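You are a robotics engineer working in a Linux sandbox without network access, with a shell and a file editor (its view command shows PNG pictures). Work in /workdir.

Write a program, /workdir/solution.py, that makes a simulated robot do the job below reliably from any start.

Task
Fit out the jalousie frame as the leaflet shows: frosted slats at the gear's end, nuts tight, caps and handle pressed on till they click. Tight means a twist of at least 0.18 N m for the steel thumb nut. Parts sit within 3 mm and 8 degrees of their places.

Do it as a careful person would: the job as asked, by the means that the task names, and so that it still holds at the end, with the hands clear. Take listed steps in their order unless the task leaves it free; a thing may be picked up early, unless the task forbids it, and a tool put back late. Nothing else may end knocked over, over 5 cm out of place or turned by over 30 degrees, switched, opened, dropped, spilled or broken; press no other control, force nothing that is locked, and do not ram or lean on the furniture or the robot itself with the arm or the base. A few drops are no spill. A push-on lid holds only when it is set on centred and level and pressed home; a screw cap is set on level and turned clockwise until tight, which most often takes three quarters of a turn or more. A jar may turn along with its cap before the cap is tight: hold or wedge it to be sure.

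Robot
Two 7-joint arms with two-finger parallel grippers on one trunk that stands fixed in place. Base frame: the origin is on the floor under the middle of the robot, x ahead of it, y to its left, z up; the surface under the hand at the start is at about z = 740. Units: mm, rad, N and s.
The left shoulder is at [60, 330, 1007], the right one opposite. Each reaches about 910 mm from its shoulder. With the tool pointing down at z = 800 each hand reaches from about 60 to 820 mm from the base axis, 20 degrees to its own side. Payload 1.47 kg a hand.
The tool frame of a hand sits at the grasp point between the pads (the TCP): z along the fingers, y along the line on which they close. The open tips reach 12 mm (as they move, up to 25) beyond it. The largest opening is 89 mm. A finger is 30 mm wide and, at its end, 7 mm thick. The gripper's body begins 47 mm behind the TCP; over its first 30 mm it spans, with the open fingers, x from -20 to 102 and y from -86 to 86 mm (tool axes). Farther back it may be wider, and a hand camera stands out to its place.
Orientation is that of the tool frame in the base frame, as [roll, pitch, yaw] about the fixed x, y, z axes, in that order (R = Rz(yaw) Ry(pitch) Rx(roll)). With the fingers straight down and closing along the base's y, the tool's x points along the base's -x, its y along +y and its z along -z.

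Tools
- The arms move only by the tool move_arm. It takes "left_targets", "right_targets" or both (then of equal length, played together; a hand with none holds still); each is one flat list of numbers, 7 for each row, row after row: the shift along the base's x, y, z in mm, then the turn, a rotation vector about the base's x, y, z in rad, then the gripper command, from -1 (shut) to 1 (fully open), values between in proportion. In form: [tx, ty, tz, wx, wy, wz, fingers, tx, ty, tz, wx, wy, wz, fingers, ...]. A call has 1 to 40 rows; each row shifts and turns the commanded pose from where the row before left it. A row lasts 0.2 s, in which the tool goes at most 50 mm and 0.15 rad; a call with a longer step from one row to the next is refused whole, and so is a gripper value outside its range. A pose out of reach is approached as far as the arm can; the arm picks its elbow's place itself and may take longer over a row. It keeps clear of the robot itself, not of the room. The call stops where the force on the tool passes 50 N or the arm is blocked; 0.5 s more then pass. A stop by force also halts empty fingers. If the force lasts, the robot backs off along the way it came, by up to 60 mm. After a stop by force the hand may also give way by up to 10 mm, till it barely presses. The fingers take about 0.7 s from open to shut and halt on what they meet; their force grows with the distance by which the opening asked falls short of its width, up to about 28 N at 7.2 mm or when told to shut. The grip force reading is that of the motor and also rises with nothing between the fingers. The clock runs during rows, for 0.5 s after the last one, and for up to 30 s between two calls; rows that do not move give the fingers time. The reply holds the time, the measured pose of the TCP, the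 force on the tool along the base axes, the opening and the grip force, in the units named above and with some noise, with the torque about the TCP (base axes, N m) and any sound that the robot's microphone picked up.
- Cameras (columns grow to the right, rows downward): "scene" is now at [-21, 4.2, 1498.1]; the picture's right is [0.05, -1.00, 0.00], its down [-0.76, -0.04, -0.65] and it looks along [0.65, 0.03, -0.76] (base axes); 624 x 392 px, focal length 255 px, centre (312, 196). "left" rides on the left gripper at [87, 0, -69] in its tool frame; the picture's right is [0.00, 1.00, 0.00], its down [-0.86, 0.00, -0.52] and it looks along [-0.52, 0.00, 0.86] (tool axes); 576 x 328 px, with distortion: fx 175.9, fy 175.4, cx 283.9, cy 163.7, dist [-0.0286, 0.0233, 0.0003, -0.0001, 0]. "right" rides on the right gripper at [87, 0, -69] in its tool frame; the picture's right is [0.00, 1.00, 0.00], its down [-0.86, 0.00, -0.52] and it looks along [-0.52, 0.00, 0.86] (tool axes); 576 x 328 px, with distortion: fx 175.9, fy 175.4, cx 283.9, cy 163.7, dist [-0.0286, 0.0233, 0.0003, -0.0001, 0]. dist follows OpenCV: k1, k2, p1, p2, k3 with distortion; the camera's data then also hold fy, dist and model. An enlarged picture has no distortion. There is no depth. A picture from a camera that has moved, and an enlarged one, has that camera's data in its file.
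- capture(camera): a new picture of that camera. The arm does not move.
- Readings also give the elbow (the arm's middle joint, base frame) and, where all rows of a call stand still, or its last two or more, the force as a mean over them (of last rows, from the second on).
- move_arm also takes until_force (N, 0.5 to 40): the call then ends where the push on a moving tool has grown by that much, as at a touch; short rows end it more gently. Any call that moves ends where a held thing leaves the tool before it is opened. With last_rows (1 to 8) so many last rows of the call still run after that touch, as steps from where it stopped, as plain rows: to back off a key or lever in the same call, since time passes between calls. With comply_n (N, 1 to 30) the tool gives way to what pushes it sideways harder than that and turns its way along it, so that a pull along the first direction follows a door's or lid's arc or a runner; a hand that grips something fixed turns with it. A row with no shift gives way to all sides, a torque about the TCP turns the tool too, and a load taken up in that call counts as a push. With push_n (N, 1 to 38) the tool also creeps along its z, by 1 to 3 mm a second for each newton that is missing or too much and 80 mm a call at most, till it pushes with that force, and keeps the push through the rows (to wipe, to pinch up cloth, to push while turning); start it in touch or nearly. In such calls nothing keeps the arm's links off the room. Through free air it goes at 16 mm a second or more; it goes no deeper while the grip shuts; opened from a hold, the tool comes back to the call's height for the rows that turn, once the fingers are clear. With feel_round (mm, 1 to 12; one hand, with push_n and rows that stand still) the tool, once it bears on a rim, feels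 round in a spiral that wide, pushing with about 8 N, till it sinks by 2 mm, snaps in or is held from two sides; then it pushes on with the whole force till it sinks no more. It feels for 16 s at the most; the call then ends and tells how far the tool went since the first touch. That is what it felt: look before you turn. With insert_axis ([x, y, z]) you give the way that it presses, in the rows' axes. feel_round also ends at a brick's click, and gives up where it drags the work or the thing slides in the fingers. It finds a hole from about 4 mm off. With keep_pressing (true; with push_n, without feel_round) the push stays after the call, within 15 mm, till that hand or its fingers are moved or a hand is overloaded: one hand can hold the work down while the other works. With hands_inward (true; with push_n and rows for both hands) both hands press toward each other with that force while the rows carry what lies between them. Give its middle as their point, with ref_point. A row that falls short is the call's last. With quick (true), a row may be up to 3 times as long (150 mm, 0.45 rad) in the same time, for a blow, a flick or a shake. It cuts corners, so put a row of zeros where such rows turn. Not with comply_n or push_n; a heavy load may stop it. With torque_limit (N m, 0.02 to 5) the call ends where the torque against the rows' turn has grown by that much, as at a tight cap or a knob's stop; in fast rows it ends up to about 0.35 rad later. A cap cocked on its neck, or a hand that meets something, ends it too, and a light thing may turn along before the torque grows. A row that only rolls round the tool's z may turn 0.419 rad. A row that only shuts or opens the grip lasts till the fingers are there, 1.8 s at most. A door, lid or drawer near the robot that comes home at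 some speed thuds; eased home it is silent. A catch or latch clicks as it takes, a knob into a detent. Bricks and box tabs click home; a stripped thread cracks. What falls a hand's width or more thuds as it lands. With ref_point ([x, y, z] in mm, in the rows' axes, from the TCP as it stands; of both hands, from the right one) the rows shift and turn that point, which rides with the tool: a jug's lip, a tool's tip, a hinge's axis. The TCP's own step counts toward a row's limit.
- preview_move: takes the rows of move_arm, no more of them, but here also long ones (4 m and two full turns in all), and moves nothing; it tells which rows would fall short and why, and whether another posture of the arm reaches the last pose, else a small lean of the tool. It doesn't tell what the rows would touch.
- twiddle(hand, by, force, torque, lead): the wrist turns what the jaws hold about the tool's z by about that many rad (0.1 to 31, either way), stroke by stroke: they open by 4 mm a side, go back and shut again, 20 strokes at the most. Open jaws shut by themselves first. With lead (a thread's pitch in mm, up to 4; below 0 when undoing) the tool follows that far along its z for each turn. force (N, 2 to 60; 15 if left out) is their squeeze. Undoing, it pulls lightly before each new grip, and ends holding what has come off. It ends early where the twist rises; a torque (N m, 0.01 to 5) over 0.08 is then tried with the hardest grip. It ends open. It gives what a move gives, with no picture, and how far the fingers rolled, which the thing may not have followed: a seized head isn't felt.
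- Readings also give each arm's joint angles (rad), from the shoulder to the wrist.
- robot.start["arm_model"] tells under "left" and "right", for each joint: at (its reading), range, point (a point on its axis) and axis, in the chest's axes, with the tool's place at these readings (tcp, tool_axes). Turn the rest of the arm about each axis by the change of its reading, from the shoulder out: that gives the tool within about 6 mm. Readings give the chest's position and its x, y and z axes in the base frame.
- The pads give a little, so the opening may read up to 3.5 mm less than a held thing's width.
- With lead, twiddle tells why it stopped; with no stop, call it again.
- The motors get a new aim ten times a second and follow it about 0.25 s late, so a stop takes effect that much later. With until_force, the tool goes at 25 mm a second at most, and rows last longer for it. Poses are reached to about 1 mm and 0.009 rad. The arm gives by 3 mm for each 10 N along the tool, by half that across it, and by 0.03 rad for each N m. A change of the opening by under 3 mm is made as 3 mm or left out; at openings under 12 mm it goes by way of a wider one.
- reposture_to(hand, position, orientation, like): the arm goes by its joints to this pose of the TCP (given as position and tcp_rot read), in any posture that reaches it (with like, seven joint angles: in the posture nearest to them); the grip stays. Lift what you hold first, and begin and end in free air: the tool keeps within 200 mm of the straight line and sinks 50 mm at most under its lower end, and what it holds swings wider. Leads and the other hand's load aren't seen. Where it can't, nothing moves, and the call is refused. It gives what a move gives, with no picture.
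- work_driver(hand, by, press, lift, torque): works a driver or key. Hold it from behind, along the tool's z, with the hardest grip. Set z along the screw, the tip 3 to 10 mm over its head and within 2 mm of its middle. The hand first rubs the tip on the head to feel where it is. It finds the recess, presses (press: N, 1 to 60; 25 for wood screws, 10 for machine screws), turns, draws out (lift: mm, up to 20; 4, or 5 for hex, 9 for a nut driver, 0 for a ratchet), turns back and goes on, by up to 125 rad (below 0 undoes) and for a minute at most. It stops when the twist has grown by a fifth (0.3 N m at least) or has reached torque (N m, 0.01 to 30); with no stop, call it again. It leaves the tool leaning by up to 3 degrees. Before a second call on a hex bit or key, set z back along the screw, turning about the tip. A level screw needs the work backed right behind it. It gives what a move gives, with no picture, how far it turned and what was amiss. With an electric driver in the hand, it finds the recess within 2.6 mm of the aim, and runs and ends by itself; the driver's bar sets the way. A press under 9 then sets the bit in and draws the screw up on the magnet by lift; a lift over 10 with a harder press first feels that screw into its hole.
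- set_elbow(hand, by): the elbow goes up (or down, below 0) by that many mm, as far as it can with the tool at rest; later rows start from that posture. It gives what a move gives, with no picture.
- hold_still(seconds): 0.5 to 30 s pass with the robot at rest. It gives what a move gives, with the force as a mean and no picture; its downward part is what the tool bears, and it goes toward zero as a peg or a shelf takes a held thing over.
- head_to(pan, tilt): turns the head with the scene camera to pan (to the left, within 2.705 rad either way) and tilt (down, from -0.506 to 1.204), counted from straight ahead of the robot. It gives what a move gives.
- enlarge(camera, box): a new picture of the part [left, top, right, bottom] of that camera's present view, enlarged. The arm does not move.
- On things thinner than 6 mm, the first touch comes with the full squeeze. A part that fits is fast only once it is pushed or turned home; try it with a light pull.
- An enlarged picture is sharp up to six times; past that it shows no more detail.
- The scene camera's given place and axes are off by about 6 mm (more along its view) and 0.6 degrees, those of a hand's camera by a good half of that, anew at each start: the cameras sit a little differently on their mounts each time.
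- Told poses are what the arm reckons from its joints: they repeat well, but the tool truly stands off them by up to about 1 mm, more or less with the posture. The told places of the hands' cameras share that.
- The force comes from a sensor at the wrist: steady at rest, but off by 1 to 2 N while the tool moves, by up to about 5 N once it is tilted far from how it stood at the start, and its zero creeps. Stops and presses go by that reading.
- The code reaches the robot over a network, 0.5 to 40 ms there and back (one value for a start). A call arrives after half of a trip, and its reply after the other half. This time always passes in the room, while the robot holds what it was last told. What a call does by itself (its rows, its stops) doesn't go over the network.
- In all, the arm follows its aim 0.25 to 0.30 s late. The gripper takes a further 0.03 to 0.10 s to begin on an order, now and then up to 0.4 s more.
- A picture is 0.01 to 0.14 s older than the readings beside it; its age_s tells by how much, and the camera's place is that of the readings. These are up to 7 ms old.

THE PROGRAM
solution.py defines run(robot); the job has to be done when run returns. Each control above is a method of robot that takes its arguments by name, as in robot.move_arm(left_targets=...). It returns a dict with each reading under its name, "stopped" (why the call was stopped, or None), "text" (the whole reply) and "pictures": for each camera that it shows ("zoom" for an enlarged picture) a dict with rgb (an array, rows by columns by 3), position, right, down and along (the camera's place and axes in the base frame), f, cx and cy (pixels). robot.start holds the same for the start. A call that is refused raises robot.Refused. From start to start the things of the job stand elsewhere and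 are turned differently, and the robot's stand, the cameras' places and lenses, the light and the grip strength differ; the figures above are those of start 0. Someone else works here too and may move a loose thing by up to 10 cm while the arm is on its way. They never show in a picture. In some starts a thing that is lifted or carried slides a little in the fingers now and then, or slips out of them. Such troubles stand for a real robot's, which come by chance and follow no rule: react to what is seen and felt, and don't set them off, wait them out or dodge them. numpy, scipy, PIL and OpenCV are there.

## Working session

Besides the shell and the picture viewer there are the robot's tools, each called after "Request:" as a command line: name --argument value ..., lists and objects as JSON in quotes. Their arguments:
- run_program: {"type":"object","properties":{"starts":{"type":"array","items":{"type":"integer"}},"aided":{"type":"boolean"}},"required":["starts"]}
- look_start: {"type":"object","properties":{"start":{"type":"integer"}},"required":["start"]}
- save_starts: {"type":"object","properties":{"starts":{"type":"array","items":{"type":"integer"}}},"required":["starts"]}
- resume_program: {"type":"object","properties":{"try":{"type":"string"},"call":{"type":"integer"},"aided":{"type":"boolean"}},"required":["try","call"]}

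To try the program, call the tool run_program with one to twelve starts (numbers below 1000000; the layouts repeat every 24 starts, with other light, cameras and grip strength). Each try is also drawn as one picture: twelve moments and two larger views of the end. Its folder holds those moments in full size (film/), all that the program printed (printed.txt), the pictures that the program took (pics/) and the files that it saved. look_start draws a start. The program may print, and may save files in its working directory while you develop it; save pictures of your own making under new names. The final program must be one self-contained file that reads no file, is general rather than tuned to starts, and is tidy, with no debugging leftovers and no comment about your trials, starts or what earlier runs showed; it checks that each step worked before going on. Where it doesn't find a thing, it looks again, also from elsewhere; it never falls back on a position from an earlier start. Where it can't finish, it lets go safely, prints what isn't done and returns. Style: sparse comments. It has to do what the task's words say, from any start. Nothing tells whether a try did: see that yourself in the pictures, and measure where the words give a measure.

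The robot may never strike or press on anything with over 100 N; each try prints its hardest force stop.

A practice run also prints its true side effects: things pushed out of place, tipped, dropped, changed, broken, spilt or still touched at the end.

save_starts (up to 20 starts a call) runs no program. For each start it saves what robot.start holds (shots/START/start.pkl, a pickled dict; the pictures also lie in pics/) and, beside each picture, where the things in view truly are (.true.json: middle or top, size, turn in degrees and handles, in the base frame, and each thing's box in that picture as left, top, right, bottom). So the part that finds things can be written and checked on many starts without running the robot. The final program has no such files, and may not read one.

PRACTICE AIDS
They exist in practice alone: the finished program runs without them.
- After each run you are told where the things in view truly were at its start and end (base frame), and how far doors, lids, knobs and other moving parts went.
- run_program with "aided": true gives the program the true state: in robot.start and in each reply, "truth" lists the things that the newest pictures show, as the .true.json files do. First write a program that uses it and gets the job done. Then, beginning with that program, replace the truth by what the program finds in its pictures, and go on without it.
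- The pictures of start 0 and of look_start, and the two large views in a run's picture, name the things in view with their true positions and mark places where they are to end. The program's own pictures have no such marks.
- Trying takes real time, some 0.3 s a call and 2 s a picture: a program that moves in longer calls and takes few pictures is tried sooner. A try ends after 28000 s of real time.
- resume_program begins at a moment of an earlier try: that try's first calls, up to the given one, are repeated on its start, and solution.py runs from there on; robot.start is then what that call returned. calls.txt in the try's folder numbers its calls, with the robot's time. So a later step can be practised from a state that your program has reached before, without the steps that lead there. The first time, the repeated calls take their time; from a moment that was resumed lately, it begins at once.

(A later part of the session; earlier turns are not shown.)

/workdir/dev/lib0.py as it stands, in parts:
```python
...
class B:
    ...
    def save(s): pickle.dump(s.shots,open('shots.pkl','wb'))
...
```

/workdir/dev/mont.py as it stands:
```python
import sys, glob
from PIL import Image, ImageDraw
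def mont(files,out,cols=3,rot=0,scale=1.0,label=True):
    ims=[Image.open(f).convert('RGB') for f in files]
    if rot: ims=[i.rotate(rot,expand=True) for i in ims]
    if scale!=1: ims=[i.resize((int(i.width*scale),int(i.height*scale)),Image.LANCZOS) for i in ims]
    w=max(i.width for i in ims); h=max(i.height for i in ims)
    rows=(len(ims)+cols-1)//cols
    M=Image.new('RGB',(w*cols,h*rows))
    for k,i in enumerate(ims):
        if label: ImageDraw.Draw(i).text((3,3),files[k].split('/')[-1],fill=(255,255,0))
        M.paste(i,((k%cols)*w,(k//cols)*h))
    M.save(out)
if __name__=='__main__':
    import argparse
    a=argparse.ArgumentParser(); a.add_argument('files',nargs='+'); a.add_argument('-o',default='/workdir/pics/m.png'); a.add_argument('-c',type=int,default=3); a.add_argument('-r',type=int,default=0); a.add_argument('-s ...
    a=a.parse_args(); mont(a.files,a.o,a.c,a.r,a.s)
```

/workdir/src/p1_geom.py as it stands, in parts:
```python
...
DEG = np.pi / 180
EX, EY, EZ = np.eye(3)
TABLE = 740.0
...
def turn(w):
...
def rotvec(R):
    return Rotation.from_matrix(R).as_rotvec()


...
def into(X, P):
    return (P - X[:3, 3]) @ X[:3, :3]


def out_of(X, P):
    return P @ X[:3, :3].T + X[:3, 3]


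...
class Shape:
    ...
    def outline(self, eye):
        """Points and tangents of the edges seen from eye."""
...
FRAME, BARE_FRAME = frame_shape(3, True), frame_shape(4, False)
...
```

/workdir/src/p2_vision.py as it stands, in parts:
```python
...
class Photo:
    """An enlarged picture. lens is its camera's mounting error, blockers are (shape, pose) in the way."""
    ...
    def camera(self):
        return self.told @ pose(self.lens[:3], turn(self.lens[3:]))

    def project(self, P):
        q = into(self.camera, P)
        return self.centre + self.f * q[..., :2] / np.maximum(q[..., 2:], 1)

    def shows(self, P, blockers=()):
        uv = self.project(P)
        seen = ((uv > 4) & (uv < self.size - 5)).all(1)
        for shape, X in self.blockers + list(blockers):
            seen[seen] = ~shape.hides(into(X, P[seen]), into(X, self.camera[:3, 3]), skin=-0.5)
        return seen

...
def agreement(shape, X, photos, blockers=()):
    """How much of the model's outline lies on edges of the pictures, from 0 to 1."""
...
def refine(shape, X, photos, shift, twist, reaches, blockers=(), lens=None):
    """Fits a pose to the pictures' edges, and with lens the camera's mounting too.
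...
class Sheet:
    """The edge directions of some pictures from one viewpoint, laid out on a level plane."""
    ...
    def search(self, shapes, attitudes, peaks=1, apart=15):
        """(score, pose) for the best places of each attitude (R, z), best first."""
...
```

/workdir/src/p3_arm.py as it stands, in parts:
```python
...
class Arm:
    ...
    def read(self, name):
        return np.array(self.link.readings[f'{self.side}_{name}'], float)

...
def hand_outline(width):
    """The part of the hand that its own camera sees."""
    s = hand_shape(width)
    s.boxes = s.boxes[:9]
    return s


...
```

Request:
run_program --starts '[0,2,3,4,5,6,7,8,9,10,11]' --aided true

```text
start 0: the program ran to its end; ended at 111 s after 112 calls; force stops 0; side effects: none; picture: runs/011_start0/film.png
truly, at the start (base frame, mm): frosted glass slat middle [623.0, 419.0, 789.0], turned -92.0 degrees; frosted glass slat middle [723.0, 416.0, 789.0], turned -92.0 degrees; green glass slat middle [573.0, 420.0, 789.0], turned -92.0 degrees; green glass slat middle [673.0, 418.0, 789.0], turned -92.0 degrees; link bar middle [625.0, -187.0, 760.0], turned -86.0 degrees; link bar middle [629.0, -239.0, 760.0], turned -86.0 degrees; worm spindle middle [726.0, -412.0, 768.0], turned -57.0 degrees; gear housing middle [794.0, -238.0, 758.0], turned -139.0 degrees; keeper cap middle [555.0, -296.0, 758.0], turned -86.0 degrees; keeper cap middle [513.0, -299.0, 758.0], turned -86.0 degrees; keeper cap middle [651.0, -465.0, 749.0], turned 167.0 degrees; keeper cap middle [487.0, -453.0, 749.0], turned -136.0 degrees; steel thumb nut middle [598.0, -293.0, 765.0], turned -86.0 degrees; steel thumb nut middle [695.0, -326.0, 760.0], turned -20.0 degrees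; tee handle middle [894.0, -311.0, 750.0], turned 169.0 degrees
truly, at the end (base frame, mm): frosted glass slat middle [623.0, 419.0, 789.0], turned -92.0 degrees; frosted glass slat middle [723.0, 416.0, 789.0], turned -92.0 degrees; green glass slat middle [573.0, 420.0, 789.0], turned -92.0 degrees; green glass slat middle [673.0, 418.0, 789.0], turned -92.0 degrees; link bar middle [625.0, -187.0, 760.0], turned -86.0 degrees; link bar middle [629.0, -239.0, 760.0], turned -86.0 degrees; worm spindle middle [726.0, -412.0, 768.0], turned -57.0 degrees; gear housing middle [794.0, -238.0, 758.0], turned -139.0 degrees; keeper cap middle [555.0, -296.0, 758.0], turned -86.0 degrees; keeper cap middle [513.0, -299.0, 758.0], turned -86.0 degrees; keeper cap middle [651.0, -465.0, 749.0], turned 167.0 degrees; keeper cap middle [487.0, -453.0, 749.0], turned -136.0 degrees; steel thumb nut middle [598.0, -293.0, 765.0], turned -86.0 degrees; steel thumb nut middle [695.0, -326.0, 760.0], turned -20.0 degrees; tee handle middle [894.0, -311.0, 750.0], turned 169.0 degrees
no ik [557.75216871 106.32       954.53      ]
no ik [652.05325533  39.18392499 959.30626987]

start 2: the program ran to its end; ended at 99 s after 103 calls; force stops 0; side effects: none; picture: runs/011_start2/film.png
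truly, at the start (base frame, mm): frosted glass slat middle [587.0, 403.0, 789.0], turned -98.0 degrees; frosted glass slat middle [686.0, 390.0, 789.0], turned -98.0 degrees; green glass slat middle [537.0, 410.0, 789.0], turned -98.0 degrees; green glass slat middle [636.0, 396.0, 789.0], turned -98.0 degrees; link bar middle [685.0, -217.0, 760.0], turned -90.0 degrees; link bar middle [685.0, -269.0, 760.0], turned -90.0 degrees; worm spindle middle [404.0, -261.0, 768.0], turned 39.0 degrees; gear housing middle [807.0, -342.0, 762.0], turned -81.0 degrees; keeper cap middle [592.0, -327.0, 758.0], turned 156.0 degrees; keeper cap middle [453.0, -238.0, 749.0], turned 66.0 degrees; keeper cap middle [519.0, -393.0, 749.0], turned -117.0 degrees; keeper cap middle [577.0, -449.0, 749.0], turned 34.0 degrees; steel thumb nut middle [637.0, -330.0, 760.0], turned 94.0 degrees; steel thumb nut middle [664.0, -508.0, 751.0], turned -6.0 degrees; tee handle middle [747.0, -469.0, 750.0], turned 79.0 degrees; slat holder middle [612.0, 400.0, 761.0], turned -98.0 degrees
truly, at the end (base frame, mm): frosted glass slat middle [587.0, 403.0, 789.0], turned -98.0 degrees; frosted glass slat middle [686.0, 390.0, 789.0], turned -98.0 degrees; green glass slat middle [537.0, 410.0, 789.0], turned -98.0 degrees; green glass slat middle [636.0, 396.0, 789.0], turned -98.0 degrees; link bar middle [685.0, -217.0, 760.0], turned -90.0 degrees; link bar middle [685.0, -269.0, 760.0], turned -90.0 degrees; worm spindle middle [404.0, -261.0, 768.0], turned 39.0 degrees; gear housing middle [807.0, -342.0, 762.0], turned -81.0 degrees; keeper cap middle [592.0, -327.0, 758.0], turned 156.0 degrees; keeper cap middle [453.0, -238.0, 749.0], turned 66.0 degrees; keeper cap middle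 [519.0, -393.0, 749.0], turned -117.0 degrees; keeper cap middle [577.0, -449.0, 749.0], turned 34.0 degrees; steel thumb nut middle [637.0, -330.0, 760.0], turned 94.0 degrees; steel thumb nut middle [664.0, -508.0, 751.0], turned -6.0 degrees; tee handle middle [747.0, -469.0, 750.0], turned 79.0 degrees
no ik [569.75216871 109.32       954.53      ]
no ik [569.75216871  46.68       954.53      ]
no ik [664.05325533  42.18392499 959.30626987]
no ik [ 351.22113111 -271.56785799  894.12810911]

start 3: the program ran to its end; ended at 116 s after 112 calls; force stops 0; side effects: none; picture: runs/011_start3/film.png
truly, at the start (base frame, mm): frosted glass slat middle [631.0, 320.0, 789.0], turned -100.0 degrees; frosted glass slat middle [729.0, 303.0, 789.0], turned -100.0 degrees; green glass slat middle [582.0, 329.0, 789.0], turned -100.0 degrees; green glass slat middle [680.0, 311.0, 789.0], turned -100.0 degrees; link bar middle [705.0, -308.0, 760.0], turned -86.0 degrees; link bar middle [709.0, -360.0, 760.0], turned -86.0 degrees; worm spindle middle [715.0, -210.0, 768.0], turned -96.0 degrees; gear housing middle [850.0, -586.0, 753.0], turned 136.0 degrees; keeper cap middle [638.0, -430.0, 758.0], turned 138.0 degrees; keeper cap middle [581.0, -363.0, 758.0], turned 108.0 degrees; keeper cap middle [638.0, -466.0, 758.0], turned -86.0 degrees; keeper cap middle [509.0, -405.0, 749.0], turned -142.0 degrees; steel thumb nut middle [707.0, -416.0, 760.0], turned -164.0 degrees; steel thumb nut middle [700.0, -575.0, 751.0], turned -1.0 degrees; tee handle middle [779.0, -454.0, 757.0], turned 140.0 degrees; slat holder middle [656.0, 316.0, 761.0], turned -100.0 degrees
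truly, at the end (base frame, mm): frosted glass slat middle [631.0, 320.0, 789.0], turned -100.0 degrees; frosted glass slat middle [729.0, 303.0, 789.0], turned -100.0 degrees; green glass slat middle [582.0, 329.0, 789.0], turned -100.0 degrees; green glass slat middle [680.0, 311.0, 789.0], turned -100.0 degrees; link bar middle [705.0, -308.0, 760.0], turned -86.0 degrees; link bar middle [709.0, -360.0, 760.0], turned -86.0 degrees; worm spindle middle [715.0, -210.0, 768.0], turned -96.0 degrees; gear housing middle [850.0, -586.0, 753.0], turned 136.0 degrees; keeper cap middle [638.0, -430.0, 758.0], turned 138.0 degrees; keeper cap middle [581.0, -363.0, 758.0], turned 108.0 degrees; keeper cap middle [638.0, -466.0, 758.0], turned -86.0 degrees; keeper cap middle [509.0, -405.0, 749.0], turned -142.0 degrees; steel thumb nut middle [707.0, -416.0, 760.0], turned -164.0 degrees; steel thumb nut middle [700.0, -575.0, 751.0], turned -1.0 degrees; tee handle middle [779.0, -454.0, 757.0], turned 140.0 degrees
no ik [551.75216871   4.32       954.53      ]
no ik [551.75216871 -58.32       954.53      ]

start 4: the program ran to its end; ended at 98 s after 106 calls; force stops 0; side effects: none; picture: runs/011_start4/film.png
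truly, at the start (base frame, mm): frosted glass slat middle [635.0, 336.0, 789.0], turned -80.0 degrees; frosted glass slat middle [734.0, 352.0, 789.0], turned -80.0 degrees; green glass slat middle [586.0, 327.0, 789.0], turned -80.0 degrees; green glass slat middle [685.0, 344.0, 789.0], turned -80.0 degrees; link bar middle [685.0, -321.0, 760.0], turned -86.0 degrees; link bar middle [685.0, -369.0, 760.0], turned -90.0 degrees; worm spindle middle [613.0, -284.0, 751.0], turned -2.0 degrees; gear housing middle [913.0, -404.0, 753.0], turned -7.0 degrees; keeper cap middle [607.0, -420.0, 758.0], turned -90.0 degrees; keeper cap middle [490.0, -436.0, 749.0], turned -5.0 degrees; keeper cap middle [549.0, -526.0, 749.0], turned 102.0 degrees; keeper cap middle [427.0, -376.0, 749.0], turned 179.0 degrees; steel thumb nut middle [650.0, -420.0, 765.0], turned -90.0 degrees; steel thumb nut middle [641.0, -515.0, 751.0], turned -1.0 degrees; tee handle middle [677.0, -568.0, 750.0], turned 175.0 degrees
truly, at the end (base frame, mm): frosted glass slat middle [635.0, 336.0, 789.0], turned -80.0 degrees; frosted glass slat middle [734.0, 352.0, 789.0], turned -80.0 degrees; green glass slat middle [586.0, 327.0, 789.0], turned -80.0 degrees; green glass slat middle [685.0, 344.0, 789.0], turned -80.0 degrees; link bar middle [685.0, -321.0, 760.0], turned -86.0 degrees; link bar middle [685.0, -369.0, 760.0], turned -90.0 degrees; worm spindle middle [613.0, -284.0, 751.0], turned -2.0 degrees; gear housing middle [913.0, -404.0, 753.0], turned -7.0 degrees; keeper cap middle [607.0, -420.0, 758.0], turned -90.0 degrees; keeper cap middle [490.0, -436.0, 749.0], turned -5.0 degrees; keeper cap middle [549.0, -526.0, 749.0], turned 102.0 degrees; keeper cap middle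 [427.0, -376.0, 749.0], turned 179.0 degrees; steel thumb nut middle [650.0, -420.0, 765.0], turned -90.0 degrees; steel thumb nut middle [641.0, -515.0, 751.0], turned -1.0 degrees; tee handle middle [677.0, -568.0, 750.0], turned 175.0 degrees
no ik [554.75216871  10.32       954.53      ]
no ik [554.75216871 -52.32       954.53      ]
no ik [ 373.58918693 -369.32364837  875.12810911]

start 5: the program ran to its end; ended at 102 s after 103 calls; force stops 0; side effects: none; picture: runs/011_start5/film.png
truly, at the start (base frame, mm): frosted glass slat middle [588.0, 405.0, 789.0], turned -77.0 degrees; frosted glass slat middle [686.0, 427.0, 789.0], turned -77.0 degrees; green glass slat middle [540.0, 394.0, 789.0], turned -77.0 degrees; green glass slat middle [637.0, 416.0, 789.0], turned -77.0 degrees; link bar middle [696.0, -233.0, 760.0], turned -89.0 degrees; link bar middle [697.0, -285.0, 760.0], turned -89.0 degrees; worm spindle middle [871.0, -402.0, 749.0], turned -89.0 degrees; gear housing middle [722.0, -145.0, 753.0], turned -121.0 degrees; keeper cap middle [608.0, -364.0, 758.0], turned 156.0 degrees; keeper cap middle [578.0, -338.0, 758.0], turned -89.0 degrees; keeper cap middle [539.0, -476.0, 749.0], turned 74.0 degrees; keeper cap middle [439.0, -370.0, 749.0], turned 28.0 degrees; steel thumb nut middle [660.0, -365.0, 760.0], turned 9.0 degrees; steel thumb nut middle [670.0, -457.0, 751.0], turned 23.0 degrees; tee handle middle [777.0, -395.0, 757.0], turned 98.0 degrees; fittings board middle [697.0, -311.0, 751.0], turned -89.0 degrees
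truly, at the end (base frame, mm): frosted glass slat middle [588.0, 405.0, 789.0], turned -77.0 degrees; frosted glass slat middle [686.0, 427.0, 789.0], turned -77.0 degrees; green glass slat middle [540.0, 394.0, 789.0], turned -77.0 degrees; green glass slat middle [637.0, 416.0, 789.0], turned -77.0 degrees; link bar middle [696.0, -233.0, 760.0], turned -89.0 degrees; link bar middle [697.0, -285.0, 760.0], turned -89.0 degrees; worm spindle middle [871.0, -402.0, 749.0], turned -89.0 degrees; gear housing middle [722.0, -145.0, 753.0], turned -121.0 degrees; keeper cap middle [608.0, -364.0, 758.0], turned 156.0 degrees; keeper cap middle [578.0, -338.0, 758.0], turned -89.0 degrees; keeper cap middle [539.0, -476.0, 749.0], turned 74.0 degrees; keeper cap middle [439.0, -370.0, 749.0], turned 28.0 degrees; steel thumb nut middle [660.0, -365.0, 760.0], turned 9.0 degrees; steel thumb nut middle [670.0, -457.0, 751.0], turned 23.0 degrees; tee handle middle [777.0, -395.0, 757.0], turned 98.0 degrees
no ik [572.75216871  97.32       954.53      ]
no ik [572.75216871  34.68       954.53      ]
no ik [667.05325533  30.18392499 959.30626987]
no ik [ 385.47055472 -364.35313255  875.12810911]

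start 6: the program ran to its end; ended at 107 s after 106 calls; force stops 0; side effects: none; picture: runs/011_start6/film.png
truly, at the start (base frame, mm): frosted glass slat middle [644.0, 335.0, 789.0], turned -78.0 degrees; frosted glass slat middle [742.0, 356.0, 789.0], turned -78.0 degrees; green glass slat middle [595.0, 324.0, 789.0], turned -78.0 degrees; green glass slat middle [693.0, 345.0, 789.0], turned -78.0 degrees; link bar middle [685.0, -267.0, 760.0], turned -90.0 degrees; link bar middle [685.0, -319.0, 760.0], turned -90.0 degrees; worm spindle middle [520.0, -240.0, 749.0], turned -172.0 degrees; gear housing middle [830.0, -515.0, 753.0], turned -152.0 degrees; keeper cap middle [607.0, -370.0, 758.0], turned -90.0 degrees; keeper cap middle [419.0, -310.0, 749.0], turned -28.0 degrees; keeper cap middle [576.0, -425.0, 758.0], turned 83.0 degrees; keeper cap middle [516.0, -397.0, 749.0], turned 118.0 degrees; steel thumb nut middle [649.0, -390.0, 761.0], turned 65.0 degrees; steel thumb nut middle [631.0, -500.0, 751.0], turned 176.0 degrees; tee handle middle [745.0, -494.0, 750.0], turned -166.0 degrees; slat holder middle [668.0, 340.0, 761.0], turned -78.0 degrees
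truly, at the end (base frame, mm): frosted glass slat middle [644.0, 335.0, 789.0], turned -78.0 degrees; frosted glass slat middle [742.0, 356.0, 789.0], turned -78.0 degrees; green glass slat middle [595.0, 324.0, 789.0], turned -78.0 degrees; green glass slat middle [693.0, 345.0, 789.0], turned -78.0 degrees; link bar middle [685.0, -267.0, 760.0], turned -90.0 degrees; link bar middle [685.0, -319.0, 760.0], turned -90.0 degrees; worm spindle middle [520.0, -240.0, 749.0], turned -172.0 degrees; gear housing middle [830.0, -515.0, 753.0], turned -152.0 degrees; keeper cap middle [607.0, -370.0, 758.0], turned -90.0 degrees; keeper cap middle [419.0, -310.0, 749.0], turned -28.0 degrees; keeper cap middle [576.0, -425.0, 758.0], turned 83.0 degrees; keeper cap middle [516.0, -397.0, 749.0], turned 118.0 degrees; steel thumb nut middle [649.0, -390.0, 761.0], turned 65.0 degrees; steel thumb nut middle [631.0, -500.0, 751.0], turned 176.0 degrees; tee handle middle [745.0, -494.0, 750.0], turned -166.0 degrees
no ik [557.75216871  70.32       954.53      ]
no ik [557.75216871   7.68       954.53      ]
no ik [ 365.25856071 -313.02428952  875.12810911]

start 7: the program ran to its end; ended at 106 s after 103 calls; force stops 0; side effects: none; picture: runs/011_start7/film.png
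truly, at the start (base frame, mm): frosted glass slat middle [731.0, 430.0, 789.0], turned -117.0 degrees; frosted glass slat middle [820.0, 386.0, 789.0], turned -117.0 degrees; green glass slat middle [686.0, 453.0, 789.0], turned -117.0 degrees; green glass slat middle [775.0, 408.0, 789.0], turned -117.0 degrees; link bar middle [685.0, -220.0, 760.0], turned -87.0 degrees; link bar middle [685.0, -269.0, 760.0], turned -90.0 degrees; worm spindle middle [582.0, -185.0, 751.0], turned -9.0 degrees; gear housing middle [926.0, -246.0, 753.0], turned 40.0 degrees; keeper cap middle [607.0, -320.0, 758.0], turned -90.0 degrees; keeper cap middle [408.0, -171.0, 749.0], turned 162.0 degrees; keeper cap middle [666.0, -459.0, 749.0], turned -104.0 degrees; keeper cap middle [437.0, -424.0, 749.0], turned 116.0 degrees; steel thumb nut middle [650.0, -320.0, 765.0], turned -90.0 degrees; steel thumb nut middle [683.0, -503.0, 751.0], turned 156.0 degrees; tee handle middle [767.0, -457.0, 750.0], turned -143.0 degrees; fittings board middle [685.0, -295.0, 751.0], turned -90.0 degrees
truly, at the end (base frame, mm): frosted glass slat middle [731.0, 430.0, 789.0], turned -117.0 degrees; frosted glass slat middle [820.0, 386.0, 789.0], turned -117.0 degrees; green glass slat middle [686.0, 453.0, 789.0], turned -117.0 degrees; green glass slat middle [775.0, 408.0, 789.0], turned -117.0 degrees; link bar middle [685.0, -220.0, 760.0], turned -87.0 degrees; link bar middle [685.0, -269.0, 760.0], turned -90.0 degrees; worm spindle middle [582.0, -185.0, 751.0], turned -9.0 degrees; gear housing middle [926.0, -246.0, 753.0], turned 40.0 degrees; keeper cap middle [607.0, -320.0, 758.0], turned -90.0 degrees; keeper cap middle [408.0, -171.0, 749.0], turned 162.0 degrees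; keeper cap middle [437.0, -424.0, 749.0], turned 116.0 degrees; steel thumb nut middle [650.0, -320.0, 765.0], turned -90.0 degrees; steel thumb nut middle [683.0, -503.0, 751.0], turned 156.0 degrees; tee handle middle [767.0, -457.0, 750.0], turned -143.0 degrees
no ik [569.75216871 106.32       954.53      ]
no ik [569.75216871  43.68       954.53      ]
no ik [664.05325533  39.18392499 959.30626987]
no ik [ 359.04407339 -193.37422343  875.12810911]

start 8: the program ran to its end; ended at 101 s after 100 calls; force stops 0; side effects: none; picture: runs/011_start8/film.png
truly, at the start (base frame, mm): frosted glass slat middle [686.0, 414.0, 789.0], turned -82.0 degrees; frosted glass slat middle [785.0, 428.0, 789.0], turned -82.0 degrees; green glass slat middle [637.0, 406.0, 789.0], turned -82.0 degrees; green glass slat middle [735.0, 421.0, 789.0], turned -82.0 degrees; link bar middle [685.0, -217.0, 760.0], turned -90.0 degrees; link bar middle [685.0, -269.0, 760.0], turned -90.0 degrees; worm spindle middle [502.0, -249.0, 768.0], turned -45.0 degrees; gear housing middle [681.0, -142.0, 753.0], turned 23.0 degrees; keeper cap middle [575.0, -326.0, 758.0], turned -113.0 degrees; keeper cap middle [399.0, -271.0, 749.0], turned -60.0 degrees; keeper cap middle [662.0, -453.0, 749.0], turned 155.0 degrees; keeper cap middle [364.0, -338.0, 749.0], turned -89.0 degrees; steel thumb nut middle [650.0, -320.0, 765.0], turned -90.0 degrees; steel thumb nut middle [651.0, -420.0, 751.0], turned -74.0 degrees; tee handle middle [699.0, -351.0, 759.0], turned 155.0 degrees
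truly, at the end (base frame, mm): frosted glass slat middle [686.0, 414.0, 789.0], turned -82.0 degrees; frosted glass slat middle [785.0, 428.0, 789.0], turned -82.0 degrees; green glass slat middle [637.0, 406.0, 789.0], turned -82.0 degrees; green glass slat middle [735.0, 421.0, 789.0], turned -82.0 degrees; link bar middle [685.0, -217.0, 760.0], turned -90.0 degrees; link bar middle [685.0, -269.0, 760.0], turned -90.0 degrees; worm spindle middle [502.0, -249.0, 768.0], turned -45.0 degrees; gear housing middle [681.0, -142.0, 753.0], turned 23.0 degrees; keeper cap middle [575.0, -326.0, 758.0], turned -113.0 degrees; keeper cap middle [399.0, -271.0, 749.0], turned -60.0 degrees; keeper cap middle [662.0, -453.0, 749.0], turned 155.0 degrees; keeper cap middle [364.0, -338.0, 749.0], turned -89.0 degrees; steel thumb nut middle [650.0, -320.0, 765.0], turned -90.0 degrees; steel thumb nut middle [651.0, -420.0, 751.0], turned -74.0 degrees; tee handle middle [699.0, -351.0, 759.0], turned 155.0 degrees
no ik [560.75216871  97.32       954.53      ]
no ik [560.75216871  34.68       954.53      ]
no ik [ 345.96849801 -280.21674673  875.12810911]
no ik [ 310.19264154 -336.56584533  875.12810911]

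start 9: the program ran to its end; ended at 110 s after 112 calls; force stops 0; side effects: none; picture: runs/011_start9/film.png
truly, at the start (base frame, mm): frosted glass slat middle [609.0, 312.0, 789.0], turned -111.0 degrees; frosted glass slat middle [702.0, 276.0, 789.0], turned -111.0 degrees; green glass slat middle [562.0, 330.0, 789.0], turned -111.0 degrees; green glass slat middle [656.0, 294.0, 789.0], turned -111.0 degrees; link bar middle [685.0, -317.0, 760.0], turned -90.0 degrees; link bar middle [685.0, -369.0, 760.0], turned -90.0 degrees; worm spindle middle [880.0, -330.0, 768.0], turned 12.0 degrees; gear housing middle [750.0, -420.0, 762.0], turned -90.0 degrees; keeper cap middle [607.0, -420.0, 758.0], turned -90.0 degrees; keeper cap middle [466.0, -371.0, 749.0], turned 95.0 degrees; keeper cap middle [607.0, -470.0, 758.0], turned -90.0 degrees; keeper cap middle [556.0, -568.0, 749.0], turned 37.0 degrees; steel thumb nut middle [650.0, -420.0, 765.0], turned -90.0 degrees; steel thumb nut middle [678.0, -524.0, 751.0], turned -39.0 degrees; tee handle middle [682.0, -596.0, 750.0], turned -41.0 degrees
truly, at the end (base frame, mm): frosted glass slat middle [609.0, 312.0, 789.0], turned -111.0 degrees; frosted glass slat middle [702.0, 276.0, 789.0], turned -111.0 degrees; green glass slat middle [562.0, 330.0, 789.0], turned -111.0 degrees; green glass slat middle [656.0, 294.0, 789.0], turned -111.0 degrees; link bar middle [685.0, -317.0, 760.0], turned -90.0 degrees; link bar middle [685.0, -369.0, 760.0], turned -90.0 degrees; worm spindle middle [880.0, -330.0, 768.0], turned 12.0 degrees; gear housing middle [750.0, -420.0, 762.0], turned -90.0 degrees; keeper cap middle [607.0, -420.0, 758.0], turned -90.0 degrees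; keeper cap middle [466.0, -371.0, 749.0], turned 95.0 degrees; keeper cap middle [607.0, -470.0, 758.0], turned -90.0 degrees; keeper cap middle [556.0, -568.0, 749.0], turned 37.0 degrees; steel thumb nut middle [650.0, -420.0, 765.0], turned -90.0 degrees; steel thumb nut middle [678.0, -524.0, 751.0], turned -39.0 degrees; tee handle middle [682.0, -596.0, 750.0], turned -41.0 degrees
no ik [557.75216871  10.32       954.53      ]
no ik [557.75216871 -52.32       954.53      ]

start 10: the program ran to its end; ended at 109 s after 112 calls; force stops 0; side effects: none; picture: runs/011_start10/film.png
truly, at the start (base frame, mm): frosted glass slat middle [573.0, 348.0, 789.0], turned -58.0 degrees; frosted glass slat middle [658.0, 401.0, 789.0], turned -58.0 degrees; green glass slat middle [531.0, 321.0, 789.0], turned -58.0 degrees; green glass slat middle [616.0, 374.0, 789.0], turned -58.0 degrees; link bar middle [707.0, -287.0, 760.0], turned -90.0 degrees; link bar middle [707.0, -339.0, 760.0], turned -90.0 degrees; worm spindle middle [435.0, -424.0, 768.0], turned -25.0 degrees; gear housing middle [697.0, -198.0, 753.0], turned -80.0 degrees; keeper cap middle [629.0, -390.0, 758.0], turned -90.0 degrees; keeper cap middle [446.0, -310.0, 749.0], turned -172.0 degrees; keeper cap middle [632.0, -457.0, 758.0], turned 52.0 degrees; keeper cap middle [465.0, -506.0, 749.0], turned -23.0 degrees; steel thumb nut middle [672.0, -390.0, 765.0], turned -90.0 degrees; steel thumb nut middle [610.0, -508.0, 751.0], turned 134.0 degrees; tee handle middle [743.0, -439.0, 765.0], turned 0.0 degrees
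truly, at the end (base frame, mm): frosted glass slat middle [573.0, 348.0, 789.0], turned -58.0 degrees; frosted glass slat middle [658.0, 401.0, 789.0], turned -58.0 degrees; green glass slat middle [531.0, 321.0, 789.0], turned -58.0 degrees; green glass slat middle [616.0, 374.0, 789.0], turned -58.0 degrees; link bar middle [707.0, -287.0, 760.0], turned -90.0 degrees; link bar middle [707.0, -339.0, 760.0], turned -90.0 degrees; worm spindle middle [435.0, -424.0, 768.0], turned -25.0 degrees; gear housing middle [697.0, -198.0, 753.0], turned -80.0 degrees; keeper cap middle [629.0, -390.0, 758.0], turned -90.0 degrees; keeper cap middle [446.0, -310.0, 749.0], turned -172.0 degrees; keeper cap middle [632.0, -457.0, 758.0], turned 52.0 degrees; keeper cap middle [465.0, -506.0, 749.0], turned -23.0 degrees; steel thumb nut middle [672.0, -390.0, 765.0], turned -90.0 degrees; steel thumb nut middle [610.0, -508.0, 751.0], turned 134.0 degrees; tee handle middle [743.0, -439.0, 765.0], turned 0.0 degrees
no ik [566.75216871  64.32       954.53      ]
no ik [566.75216871   1.68       954.53      ]

start 11: the program ran to its end; ended at 111 s after 109 calls; force stops 0; side effects: none; picture: runs/011_start11/film.png
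truly, at the start (base frame, mm): frosted glass slat middle [607.0, 386.0, 789.0], turned -71.0 degrees; frosted glass slat middle [702.0, 419.0, 789.0], turned -71.0 degrees; green glass slat middle [560.0, 370.0, 789.0], turned -71.0 degrees; green glass slat middle [654.0, 403.0, 789.0], turned -71.0 degrees; link bar middle [680.0, -201.0, 760.0], turned -85.0 degrees; link bar middle [684.0, -253.0, 760.0], turned -85.0 degrees; worm spindle middle [884.0, -432.0, 768.0], turned -123.0 degrees; gear housing middle [698.0, -490.0, 753.0], turned 36.0 degrees; keeper cap middle [611.0, -311.0, 758.0], turned -85.0 degrees; keeper cap middle [471.0, -200.0, 749.0], turned 110.0 degrees; keeper cap middle [622.0, -366.0, 758.0], turned -133.0 degrees; keeper cap middle [411.0, -303.0, 749.0], turned -156.0 degrees; steel thumb nut middle [654.0, -307.0, 765.0], turned -85.0 degrees; steel thumb nut middle [658.0, -357.0, 765.0], turned -85.0 degrees; tee handle middle [716.0, -366.0, 759.0], turned -4.0 degrees; slat holder middle [631.0, 395.0, 761.0], turned -71.0 degrees
truly, at the end (base frame, mm): frosted glass slat middle [607.0, 386.0, 789.0], turned -71.0 degrees; frosted glass slat middle [702.0, 419.0, 789.0], turned -71.0 degrees; green glass slat middle [560.0, 370.0, 789.0], turned -71.0 degrees; green glass slat middle [654.0, 403.0, 789.0], turned -71.0 degrees; link bar middle [680.0, -201.0, 760.0], turned -85.0 degrees; link bar middle [684.0, -253.0, 760.0], turned -85.0 degrees; worm spindle middle [884.0, -432.0, 768.0], turned -123.0 degrees; gear housing middle [698.0, -490.0, 753.0], turned 36.0 degrees; keeper cap middle [611.0, -311.0, 758.0], turned -85.0 degrees; keeper cap middle [471.0, -200.0, 749.0], turned 110.0 degrees; keeper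 cap middle [622.0, -366.0, 758.0], turned -133.0 degrees; keeper cap middle [411.0, -303.0, 749.0], turned -156.0 degrees; steel thumb nut middle [654.0, -307.0, 765.0], turned -85.0 degrees; steel thumb nut middle [658.0, -357.0, 765.0], turned -85.0 degrees; tee handle middle [716.0, -366.0, 759.0], turned -4.0 degrees
no ik [554.75216871 103.32       954.53      ]
no ik [ 357.33099271 -307.1141561   875.12810911]
```

```bash
cd /workdir; ls runs/010_start1/pics | head -80; python3 dev/mont.py $(ls runs/010_start1/pics/*.png | sed -n 1,20p) -c 4 -s 0.7
```

```text
000_left.json
000_left.png
000_right.json
000_right.png
000_scene.json
000_scene.png
004_zoom.json
004_zoom.png
005_zoom.json
005_zoom.png
006_zoom.json
006_zoom.png
007_zoom.json
007_zoom.png
008_zoom.json
008_zoom.png
009_zoom.json
009_zoom.png
012_zoom.json
012_zoom.png
016_zoom.json
016_zoom.png
020_zoom.json
020_zoom.png
023_zoom.json
023_zoom.png
027_zoom.json
027_zoom.png
032_zoom.json
032_zoom.png
036_zoom.json
036_zoom.png
039_zoom.json
039_zoom.png
040_zoom.json
040_zoom.png
041_zoom.json
041_zoom.png
042_zoom.json
042_zoom.png
046_zoom.json
046_zoom.png
047_zoom.json
047_zoom.png
048_zoom.json
048_zoom.png
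049_zoom.json
049_zoom.png
052_zoom.json
052_zoom.png
056_zoom.json
056_zoom.png
059_zoom.json
059_zoom.png
063_zoom.json
063_zoom.png
066_zoom.json
066_zoom.png
070_zoom.json
070_zoom.png
073_zoom.json
073_zoom.png
077_zoom.json
077_zoom.png
080_zoom.json
080_zoom.png
084_zoom.json
084_zoom.png
087_zoom.json
087_zoom.png
091_zoom.json
091_zoom.png
094_zoom.json
094_zoom.png
098_zoom.json
098_zoom.png
101_zoom.json
101_zoom.png
105_zoom.json
105_zoom.png
```

View /workdir/pics/m.png

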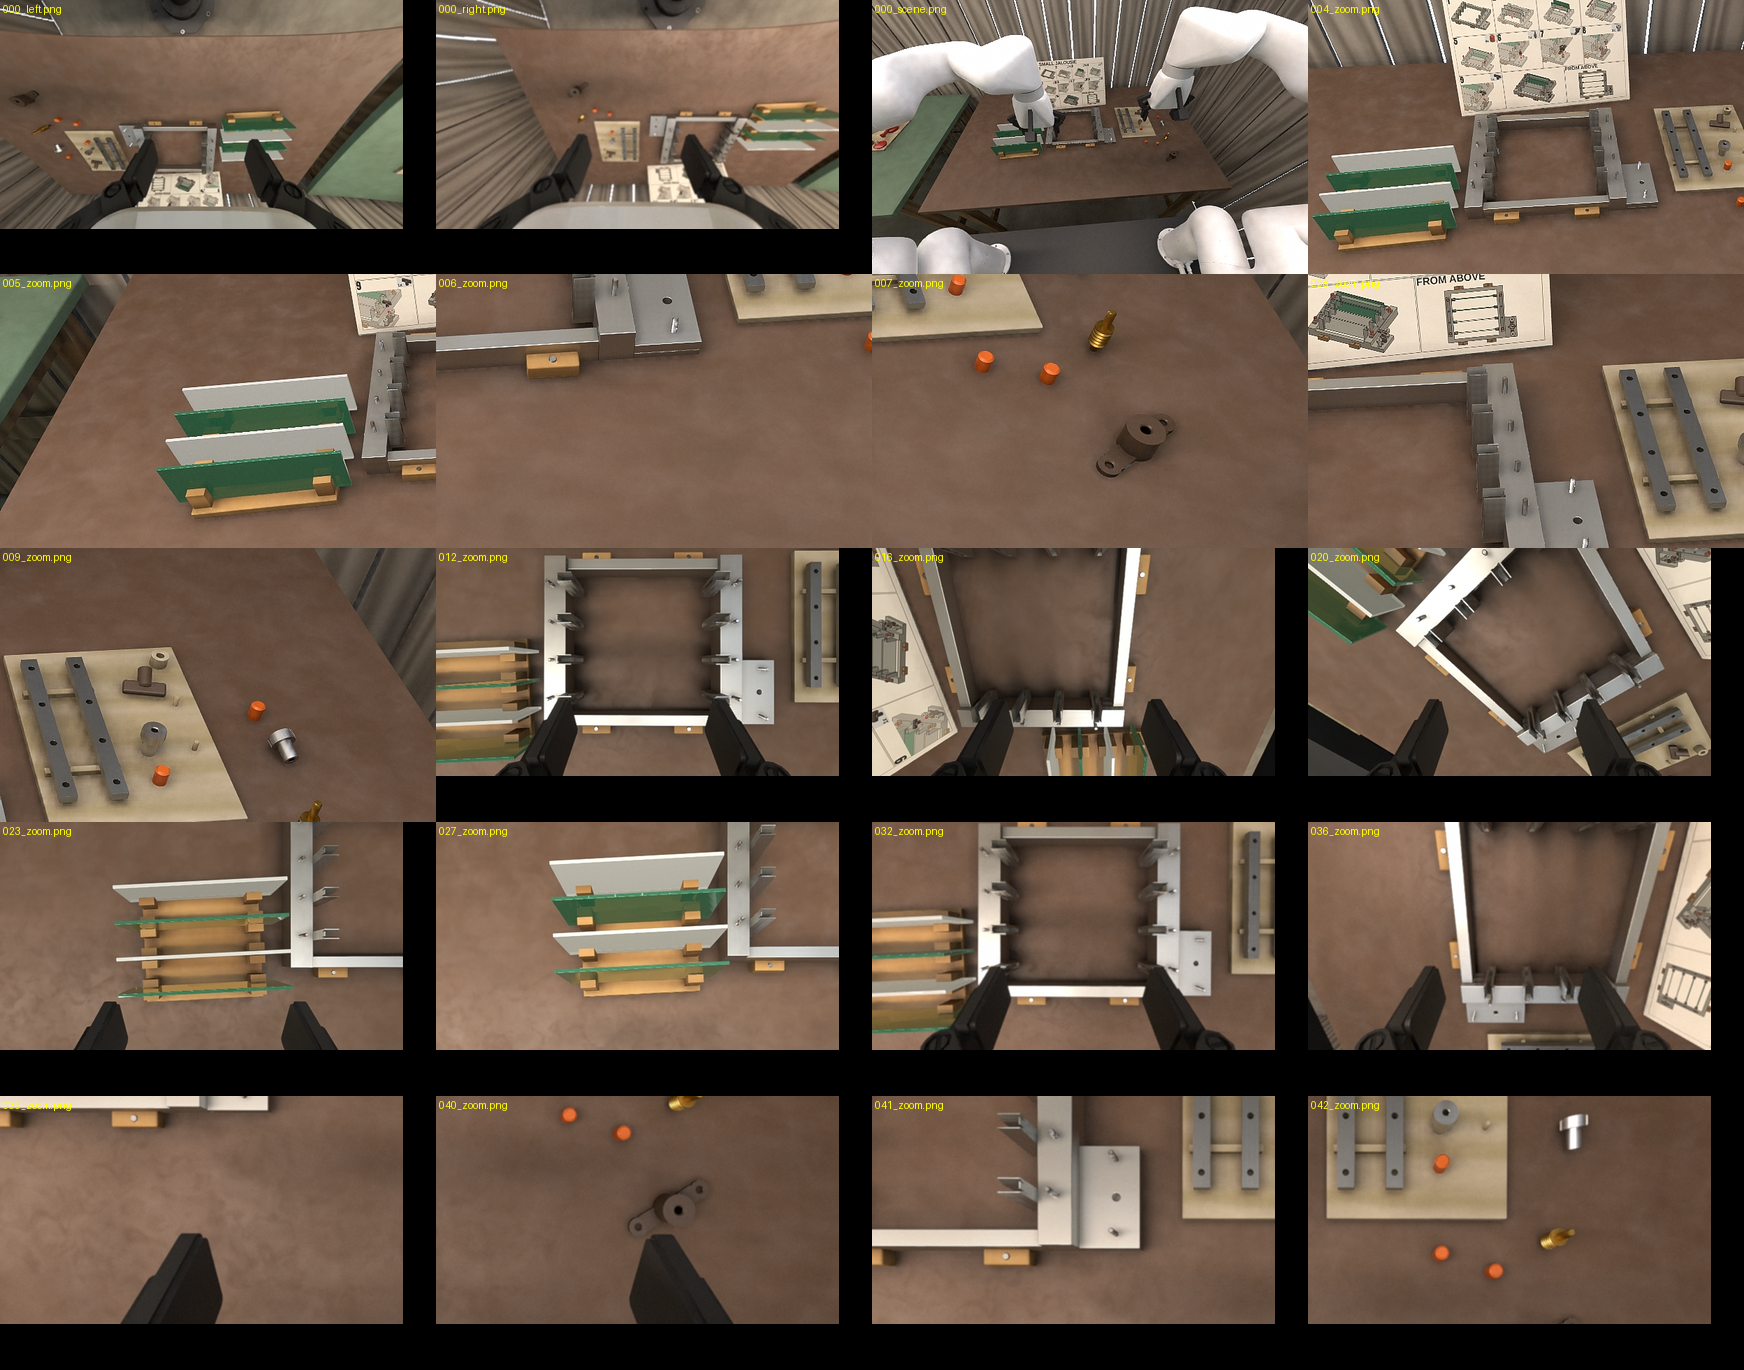

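```bash
cd /workdir; python3 - <<'E'
import pickle
d=pickle.load(open('runs/010_start1/data.pkl','rb'))
for t in d['truth']: print(t)
print([x['tag'] if isinstance(x['tag'],str) else x['tag'][1] for x in d['data']])
E
```

```text
{'name': 'frosted glass slat', 'centre': [584.0, 323.0, 789.0], 'size': [240.0, 5.0, 75.0], 'yaw': -87.0, 'tilt': 0, 'foot_top_z': [752.0, 827.0]}
{'name': 'frosted glass slat', 'centre': [684.0, 328.0, 789.0], 'size': [240.0, 5.0, 75.0], 'yaw': -87.0, 'tilt': 0, 'foot_top_z': [752.0, 827.0]}
{'name': 'green glass slat', 'centre': [534.0, 321.0, 789.0], 'size': [240.0, 5.0, 75.0], 'yaw': -87.0, 'tilt': 0, 'foot_top_z': [752.0, 827.0]}
{'name': 'green glass slat', 'centre': [634.0, 326.0, 789.0], 'size': [240.0, 5.0, 75.0], 'yaw': -87.0, 'tilt': 0, 'foot_top_z': [752.0, 827.0]}
{'name': 'link bar', 'centre': [735.0, -267.0, 760.0], 'size': [18.0, 212.0, 9.0], 'yaw': -90.0, 'tilt': 0, 'foot_top_z': [756.0, 765.0]}
{'name': 'link bar', 'centre': [735.0, -319.0, 760.0], 'size': [18.0, 212.0, 9.0], 'yaw': -90.0, 'tilt': 0, 'foot_top_z': [756.0, 765.0]}
{'name': 'worm spindle', 'centre': [575.0, -490.0, 768.0], 'size': [18.0, 18.0, 56.0], 'yaw': 41.0, 'tilt': 0, 'foot_top_z': [740.0, 796.0]}
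{'name': 'gear housing', 'centre': [458.0, -485.0, 753.0], 'size': [35.0, 102.0, 27.0], 'yaw': -148.0, 'tilt': 0, 'foot_top_z': [740.0, 767.0]}
{'name': 'keeper cap', 'centre': [657.0, -370.0, 758.0], 'size': [16.0, 16.0, 18.0], 'yaw': -90.0, 'tilt': 0, 'foot_top_z': [749.0, 767.0]}
{'name': 'keeper cap', 'centre': [561.0, -372.0, 749.0], 'size': [16.0, 16.0, 18.0], 'yaw': 104.0, 'tilt': 0, 'foot_top_z': [740.0, 758.0]}
{'name': 'keeper cap', 'centre': [754.0, -507.0, 749.0], 'size': [16.0, 16.0, 18.0], 'yaw': 90.0, 'tilt': 0, 'foot_top_z': [740.0, 758.0]}
{'name': 'keeper cap', 'centre': [541.0, -431.0, 749.0], 'size': [16.0, 16.0, 18.0], 'yaw': -36.0, 'tilt': 0, 'foot_top_z': [740.0, 758.0]}
{'name': 'steel thumb nut', 'centre': [700.0, -370.0, 765.0], 'size': [26.0, 26.0, 32.0], 'yaw': -90.0, 'tilt': 0, 'foot_top_z': [749.0, 781.0]}
{'name': 'steel thumb nut', 'centre': [693.0, -517.0, 751.0], 'size': [26.0, 26.0, 32.0], 'yaw': -172.0, 'tilt': 76, 'foot_top_z': [735.0, 768.0]}
{'name': 'tee handle', 'centre': [799.0, -391.0, 759.0], 'size': [48.0, 17.0, 32.0], 'yaw': -103.0, 'tilt': 112, 'foot_top_z': [745.0, 772.0]}
{'name': 'slat holder', 'centre': [609.0, 325.0, 761.0], 'size': [200.0, 200.0, 42.0], 'yaw': -87.0, 'tilt': 0, 'foot_top_z': [740.0, 782.0]}
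{'name': 'jalousie leaflet', 'centre': [995.0, 24.0, 873.0], 'size': [420.0, 193.0, 265.0], 'yaw': -85.0, 'tilt': 0, 'foot_top_z': [740.0, 1005.0]}
{'name': 'fittings board', 'centre': [735.0, -345.0, 751.0], 'size': [200.0, 270.0, 22.0], 'yaw': -90.0, 'tilt': 0, 'foot_top_z': [740.0, 762.0]}
['scene', 'scene_rack', 'scene_tile', 'scene_tile', 'scene_tile', 'scene_tile', 'calib', 'calib', 'calib', 'rack', 'rack', 'calib', 'calib', 'tile', 'tile', 'tile', 'tile', 'tile', 'tile', 'tile', 'tile', 'link bar', 'link bar', 'link bar', 'link bar', 'worm spindle', 'worm spindle', 'gear housing', 'gear housing', 'keeper cap', 'keeper cap', 'keeper cap', 'keeper cap', 'keeper cap', 'keeper cap', 'keeper cap', 'keeper cap', 'steel thumb nut', 'steel thumb nut', 'steel thumb nut', 'steel thumb nut', 'tee handle', 'tee handle']
```

```bash
cd /workdir; cat > dev/ds.py <<'E'
import pickle, glob, sys, time, os
_src=''.join(open('/workdir/src/'+f).read() for f in sorted(os.listdir('/workdir/src')) if f.startswith('p') and f.endswith('.py'))
exec(compile(_src,'src','exec'))
sys.path.insert(0,'/workdir/dev')
from PIL import Image
np.set_printoptions(precision=2,suppress=True,linewidth=170)
def load(start):
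    f=sorted(glob.glob(f'/workdir/runs/01[0-2]_start{start}/data.pkl'))[-1]
    d=pickle.load(open(f,'rb')); lens={c:np.zeros(6) for c in('left','right','scene')}
    for x in d['data']:
        p=dict(x['pic']); p['rgb']=cv2.imdecode(p['rgb'],1)
        x['ph']=Photo(p,lens[x['cam']],[(hand_outline(x['width']),x['X'])] if x['cam']!='scene' else [])
    d['lens']=lens
    d['get']=lambda tag,cam=None:[x['ph'] for x in d['data'] if x['tag']==tag and cam in(None,x['cam'])]
    return d
def overlay(ph,items,scale=1.5,colour=(0,255,0)):
    im=cv2.resize(np.ascontiguousarray(ph.rgb),None,fx=scale,fy=scale,interpolation=cv2.INTER_CUBIC)
    for shape,X in items:
        P,T=shape.outline(into(X,ph.camera[:3,3])); P=out_of(X,P); P=P[ph.shows(P)]
        for u,v in ph.project(P): cv2.circle(im,(int(((u+.5)*scale-.5)*8),int(((v+.5)*scale-.5)*8)),4,colour,-1,cv2.LINE_AA,3)
    return im
def grid(ims,cols,out='/workdir/pics/m.png'):
    h=max(i.shape[0] for i in ims); w=max(i.shape[1] for i in ims); rows=(len(ims)+cols-1)//cols
    M=np.zeros((h*rows,w*cols,3),np.uint8)
    for k,i in enumerate(ims): M[k//cols*h:k//cols*h+i.shape[0],k%cols*w:k%cols*w+i.shape[1]]=i
    Image.fromarray(M).save(out)
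NAMES={'worm spindle':'spindle','gear housing':'housing','keeper cap':'cap','steel thumb nut':'nut','tee handle':'handle','link bar':'bar','frosted glass slat':'slat','green glass slat':'slat'}
E
cat > dev/t_cal.py <<'E'
from ds import *
for s in range(12):
    d=load(s); F0=d['F']; out=[]
    for cam in('left','right'):
        t=time.time()
        ph=d['get']('calib',cam); lens=d['lens'][cam]
        F=Sheet(ph[:1],F0[:3,3]+[0,0,35],25,2,300).search([(BARE_FRAME,np.eye(4))],[(turn(a*DEG*EZ)@F0[:3,:3],TABLE) for a in np.arange(-2,3,1)])[0][1]
        F=refine(BARE_FRAME,F,ph,[10,10,.3],[1e-4,1e-4,.03],[14,12,9,7,5,4],lens=lens)
        F=refine(FRAME,F,ph,[10,10,.3],[1e-4,1e-4,.03],[3,3,2,2,2,2],lens=lens)
        print(s,cam,len(ph),F[:3,3],round(rotvec(F[:3,:3])[2]/DEG,2),lens[:3],lens[3:]*1000,round(agreement(FRAME,F,ph),2),round(time.time()-t,1))
    print('   scene',F0[:3,3])
E
cd dev; python3 t_cal.py
```

```text
0 left 3 [653.5   74.27 739.83] -0.13 [ 0.56 -3.84 -5.42] [-2.51  1.59  2.13] 0.74 0.3
0 right 3 [654.61  75.14 739.82] -0.05 [ 2.66  1.01 -1.77] [ 2.71 -1.36 -1.98] 0.71 0.4
   scene [652.  75. 740.]
1 left 3 [705.31  23.37 739.88] -0.04 [-1.87 -2.07 -7.45] [ 4.74 -6.59  1.93] 0.77 0.3
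1 right 2 [705.14  24.79 739.95] -0.15 [-0.94  3.15 -2.5 ] [-1.3  -4.44 -0.66] 0.67 0.3
   scene [688.  30. 740.]
2 left 3 [653.87  76.7  739.98] 0.09 [ 0.14 -2.24  1.76] [-2.93  1.49  2.77] 0.77 0.3
2 right 2 [655.11  75.23 740.  ] 0.3 [ 0.28 -0.16 -0.03] [ 2.52  2.52 -1.51] 0.75 0.2
   scene [664.  78. 740.]
3 left 3 [654.17 -25.19 739.95] -0.61 [-1.54 -0.53  4.79] [-3.61 -5.42  4.37] 0.74 0.3
3 right 3 [653.89 -24.07 739.97] -0.19 [ 3.09 -0.   -3.69] [ 0.92 -5.43  1.83] 0.73 0.3
   scene [646. -27. 740.]
4 left 3 [655.02 -24.42 740.01] -0.02 [-0.22 -2.04  4.31] [-0.27  3.34  4.71] 0.76 0.3
4 right 3 [654.84 -25.01 739.98] -0.08 [-0.84  3.89 -3.84] [-0.48 -0.88 -0.76] 0.74 0.4
   scene [649. -21. 740.]
5 left 3 [657.22  74.27 739.83] -0.08 [-2.   -2.98 -7.29] [-4.08 -0.19  6.57] 0.77 0.4
5 right 2 [655.37  75.08 739.92] 0.19 [-2.3  -0.35 -5.36] [ 5.14 -1.18 -0.6 ] 0.77 0.3
   scene [667.  66. 740.]
6 left 3 [653.9   24.24 739.89] -0.29 [ 1.72 -3.46  0.35] [-1.03  0.04  2.66] 0.72 0.4
6 right 3 [655.37  23.82 739.92] -0.08 [-3.62 -1.91 -5.08] [-0.18 -2.98  1.92] 0.75 0.4
   scene [652.  39. 740.]
7 left 3 [654.19  73.54 739.89] -0.04 [ 4.33  0.56 -5.09] [-1.84 -8.52 -0.81] 0.74 0.4
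7 right 2 [654.73  75.01 739.99] 0.03 [-4.68 -1.6  -0.16] [ 3.77 -2.94 -1.3 ] 0.71 0.3
   scene [664.  75. 740.]
8 left 3 [654.97  75.99 739.82] -0.0 [-1.05  0.79 -6.82] [-1.09 -0.84 -3.14] 0.73 0.4
8 right 3 [654.62  75.17 739.84] 0.02 [-0.17  1.23 -7.75] [ 2.76  0.44 -1.38] 0.76 0.4
   scene [655.  66. 740.]
9 left 3 [655.56 -24.48 740.  ] 0.16 [-0.52  2.41  2.31] [-3.45  5.21  3.44] 0.74 0.4
9 right 3 [655.01 -24.64 739.84] -0.15 [-0.46  0.34 -6.92] [ 5.74 -3.96  2.87] 0.75 0.4
   scene [652. -21. 740.]
10 left 3 [652.99  24.27 739.9 ] 0.0 [-1.05  1.58  0.59] [0.59 0.63 2.43] 0.73 0.4
10 right 3 [654.57  24.68 739.95] -0.17 [-0.2  -1.85  3.77] [ 2.24 -0.45 -4.95] 0.76 0.4
   scene [661.  33. 740.]
11 left 3 [655.55  76.2  739.89] -0.18 [ 1.09  2.87 -3.45] [ 3.09  2.16 -0.83] 0.68 0.4
11 right 4 [654.78  74.65 739.99] -0.18 [-2.79  4.25 -0.88] [-4.65 -0.41 -0.52] 0.71 0.5
   scene [649.  72. 740.]
```

```bash
cd /workdir; python3 dev/mont.py $(for s in 0 2 3 4 5 6 7 8 9 10 11; do echo runs/011_start$s/pics/009_zoom.png; done) runs/010_start1/pics/009_zoom.png -c 3 -s 1
```

```text
(no output)
```

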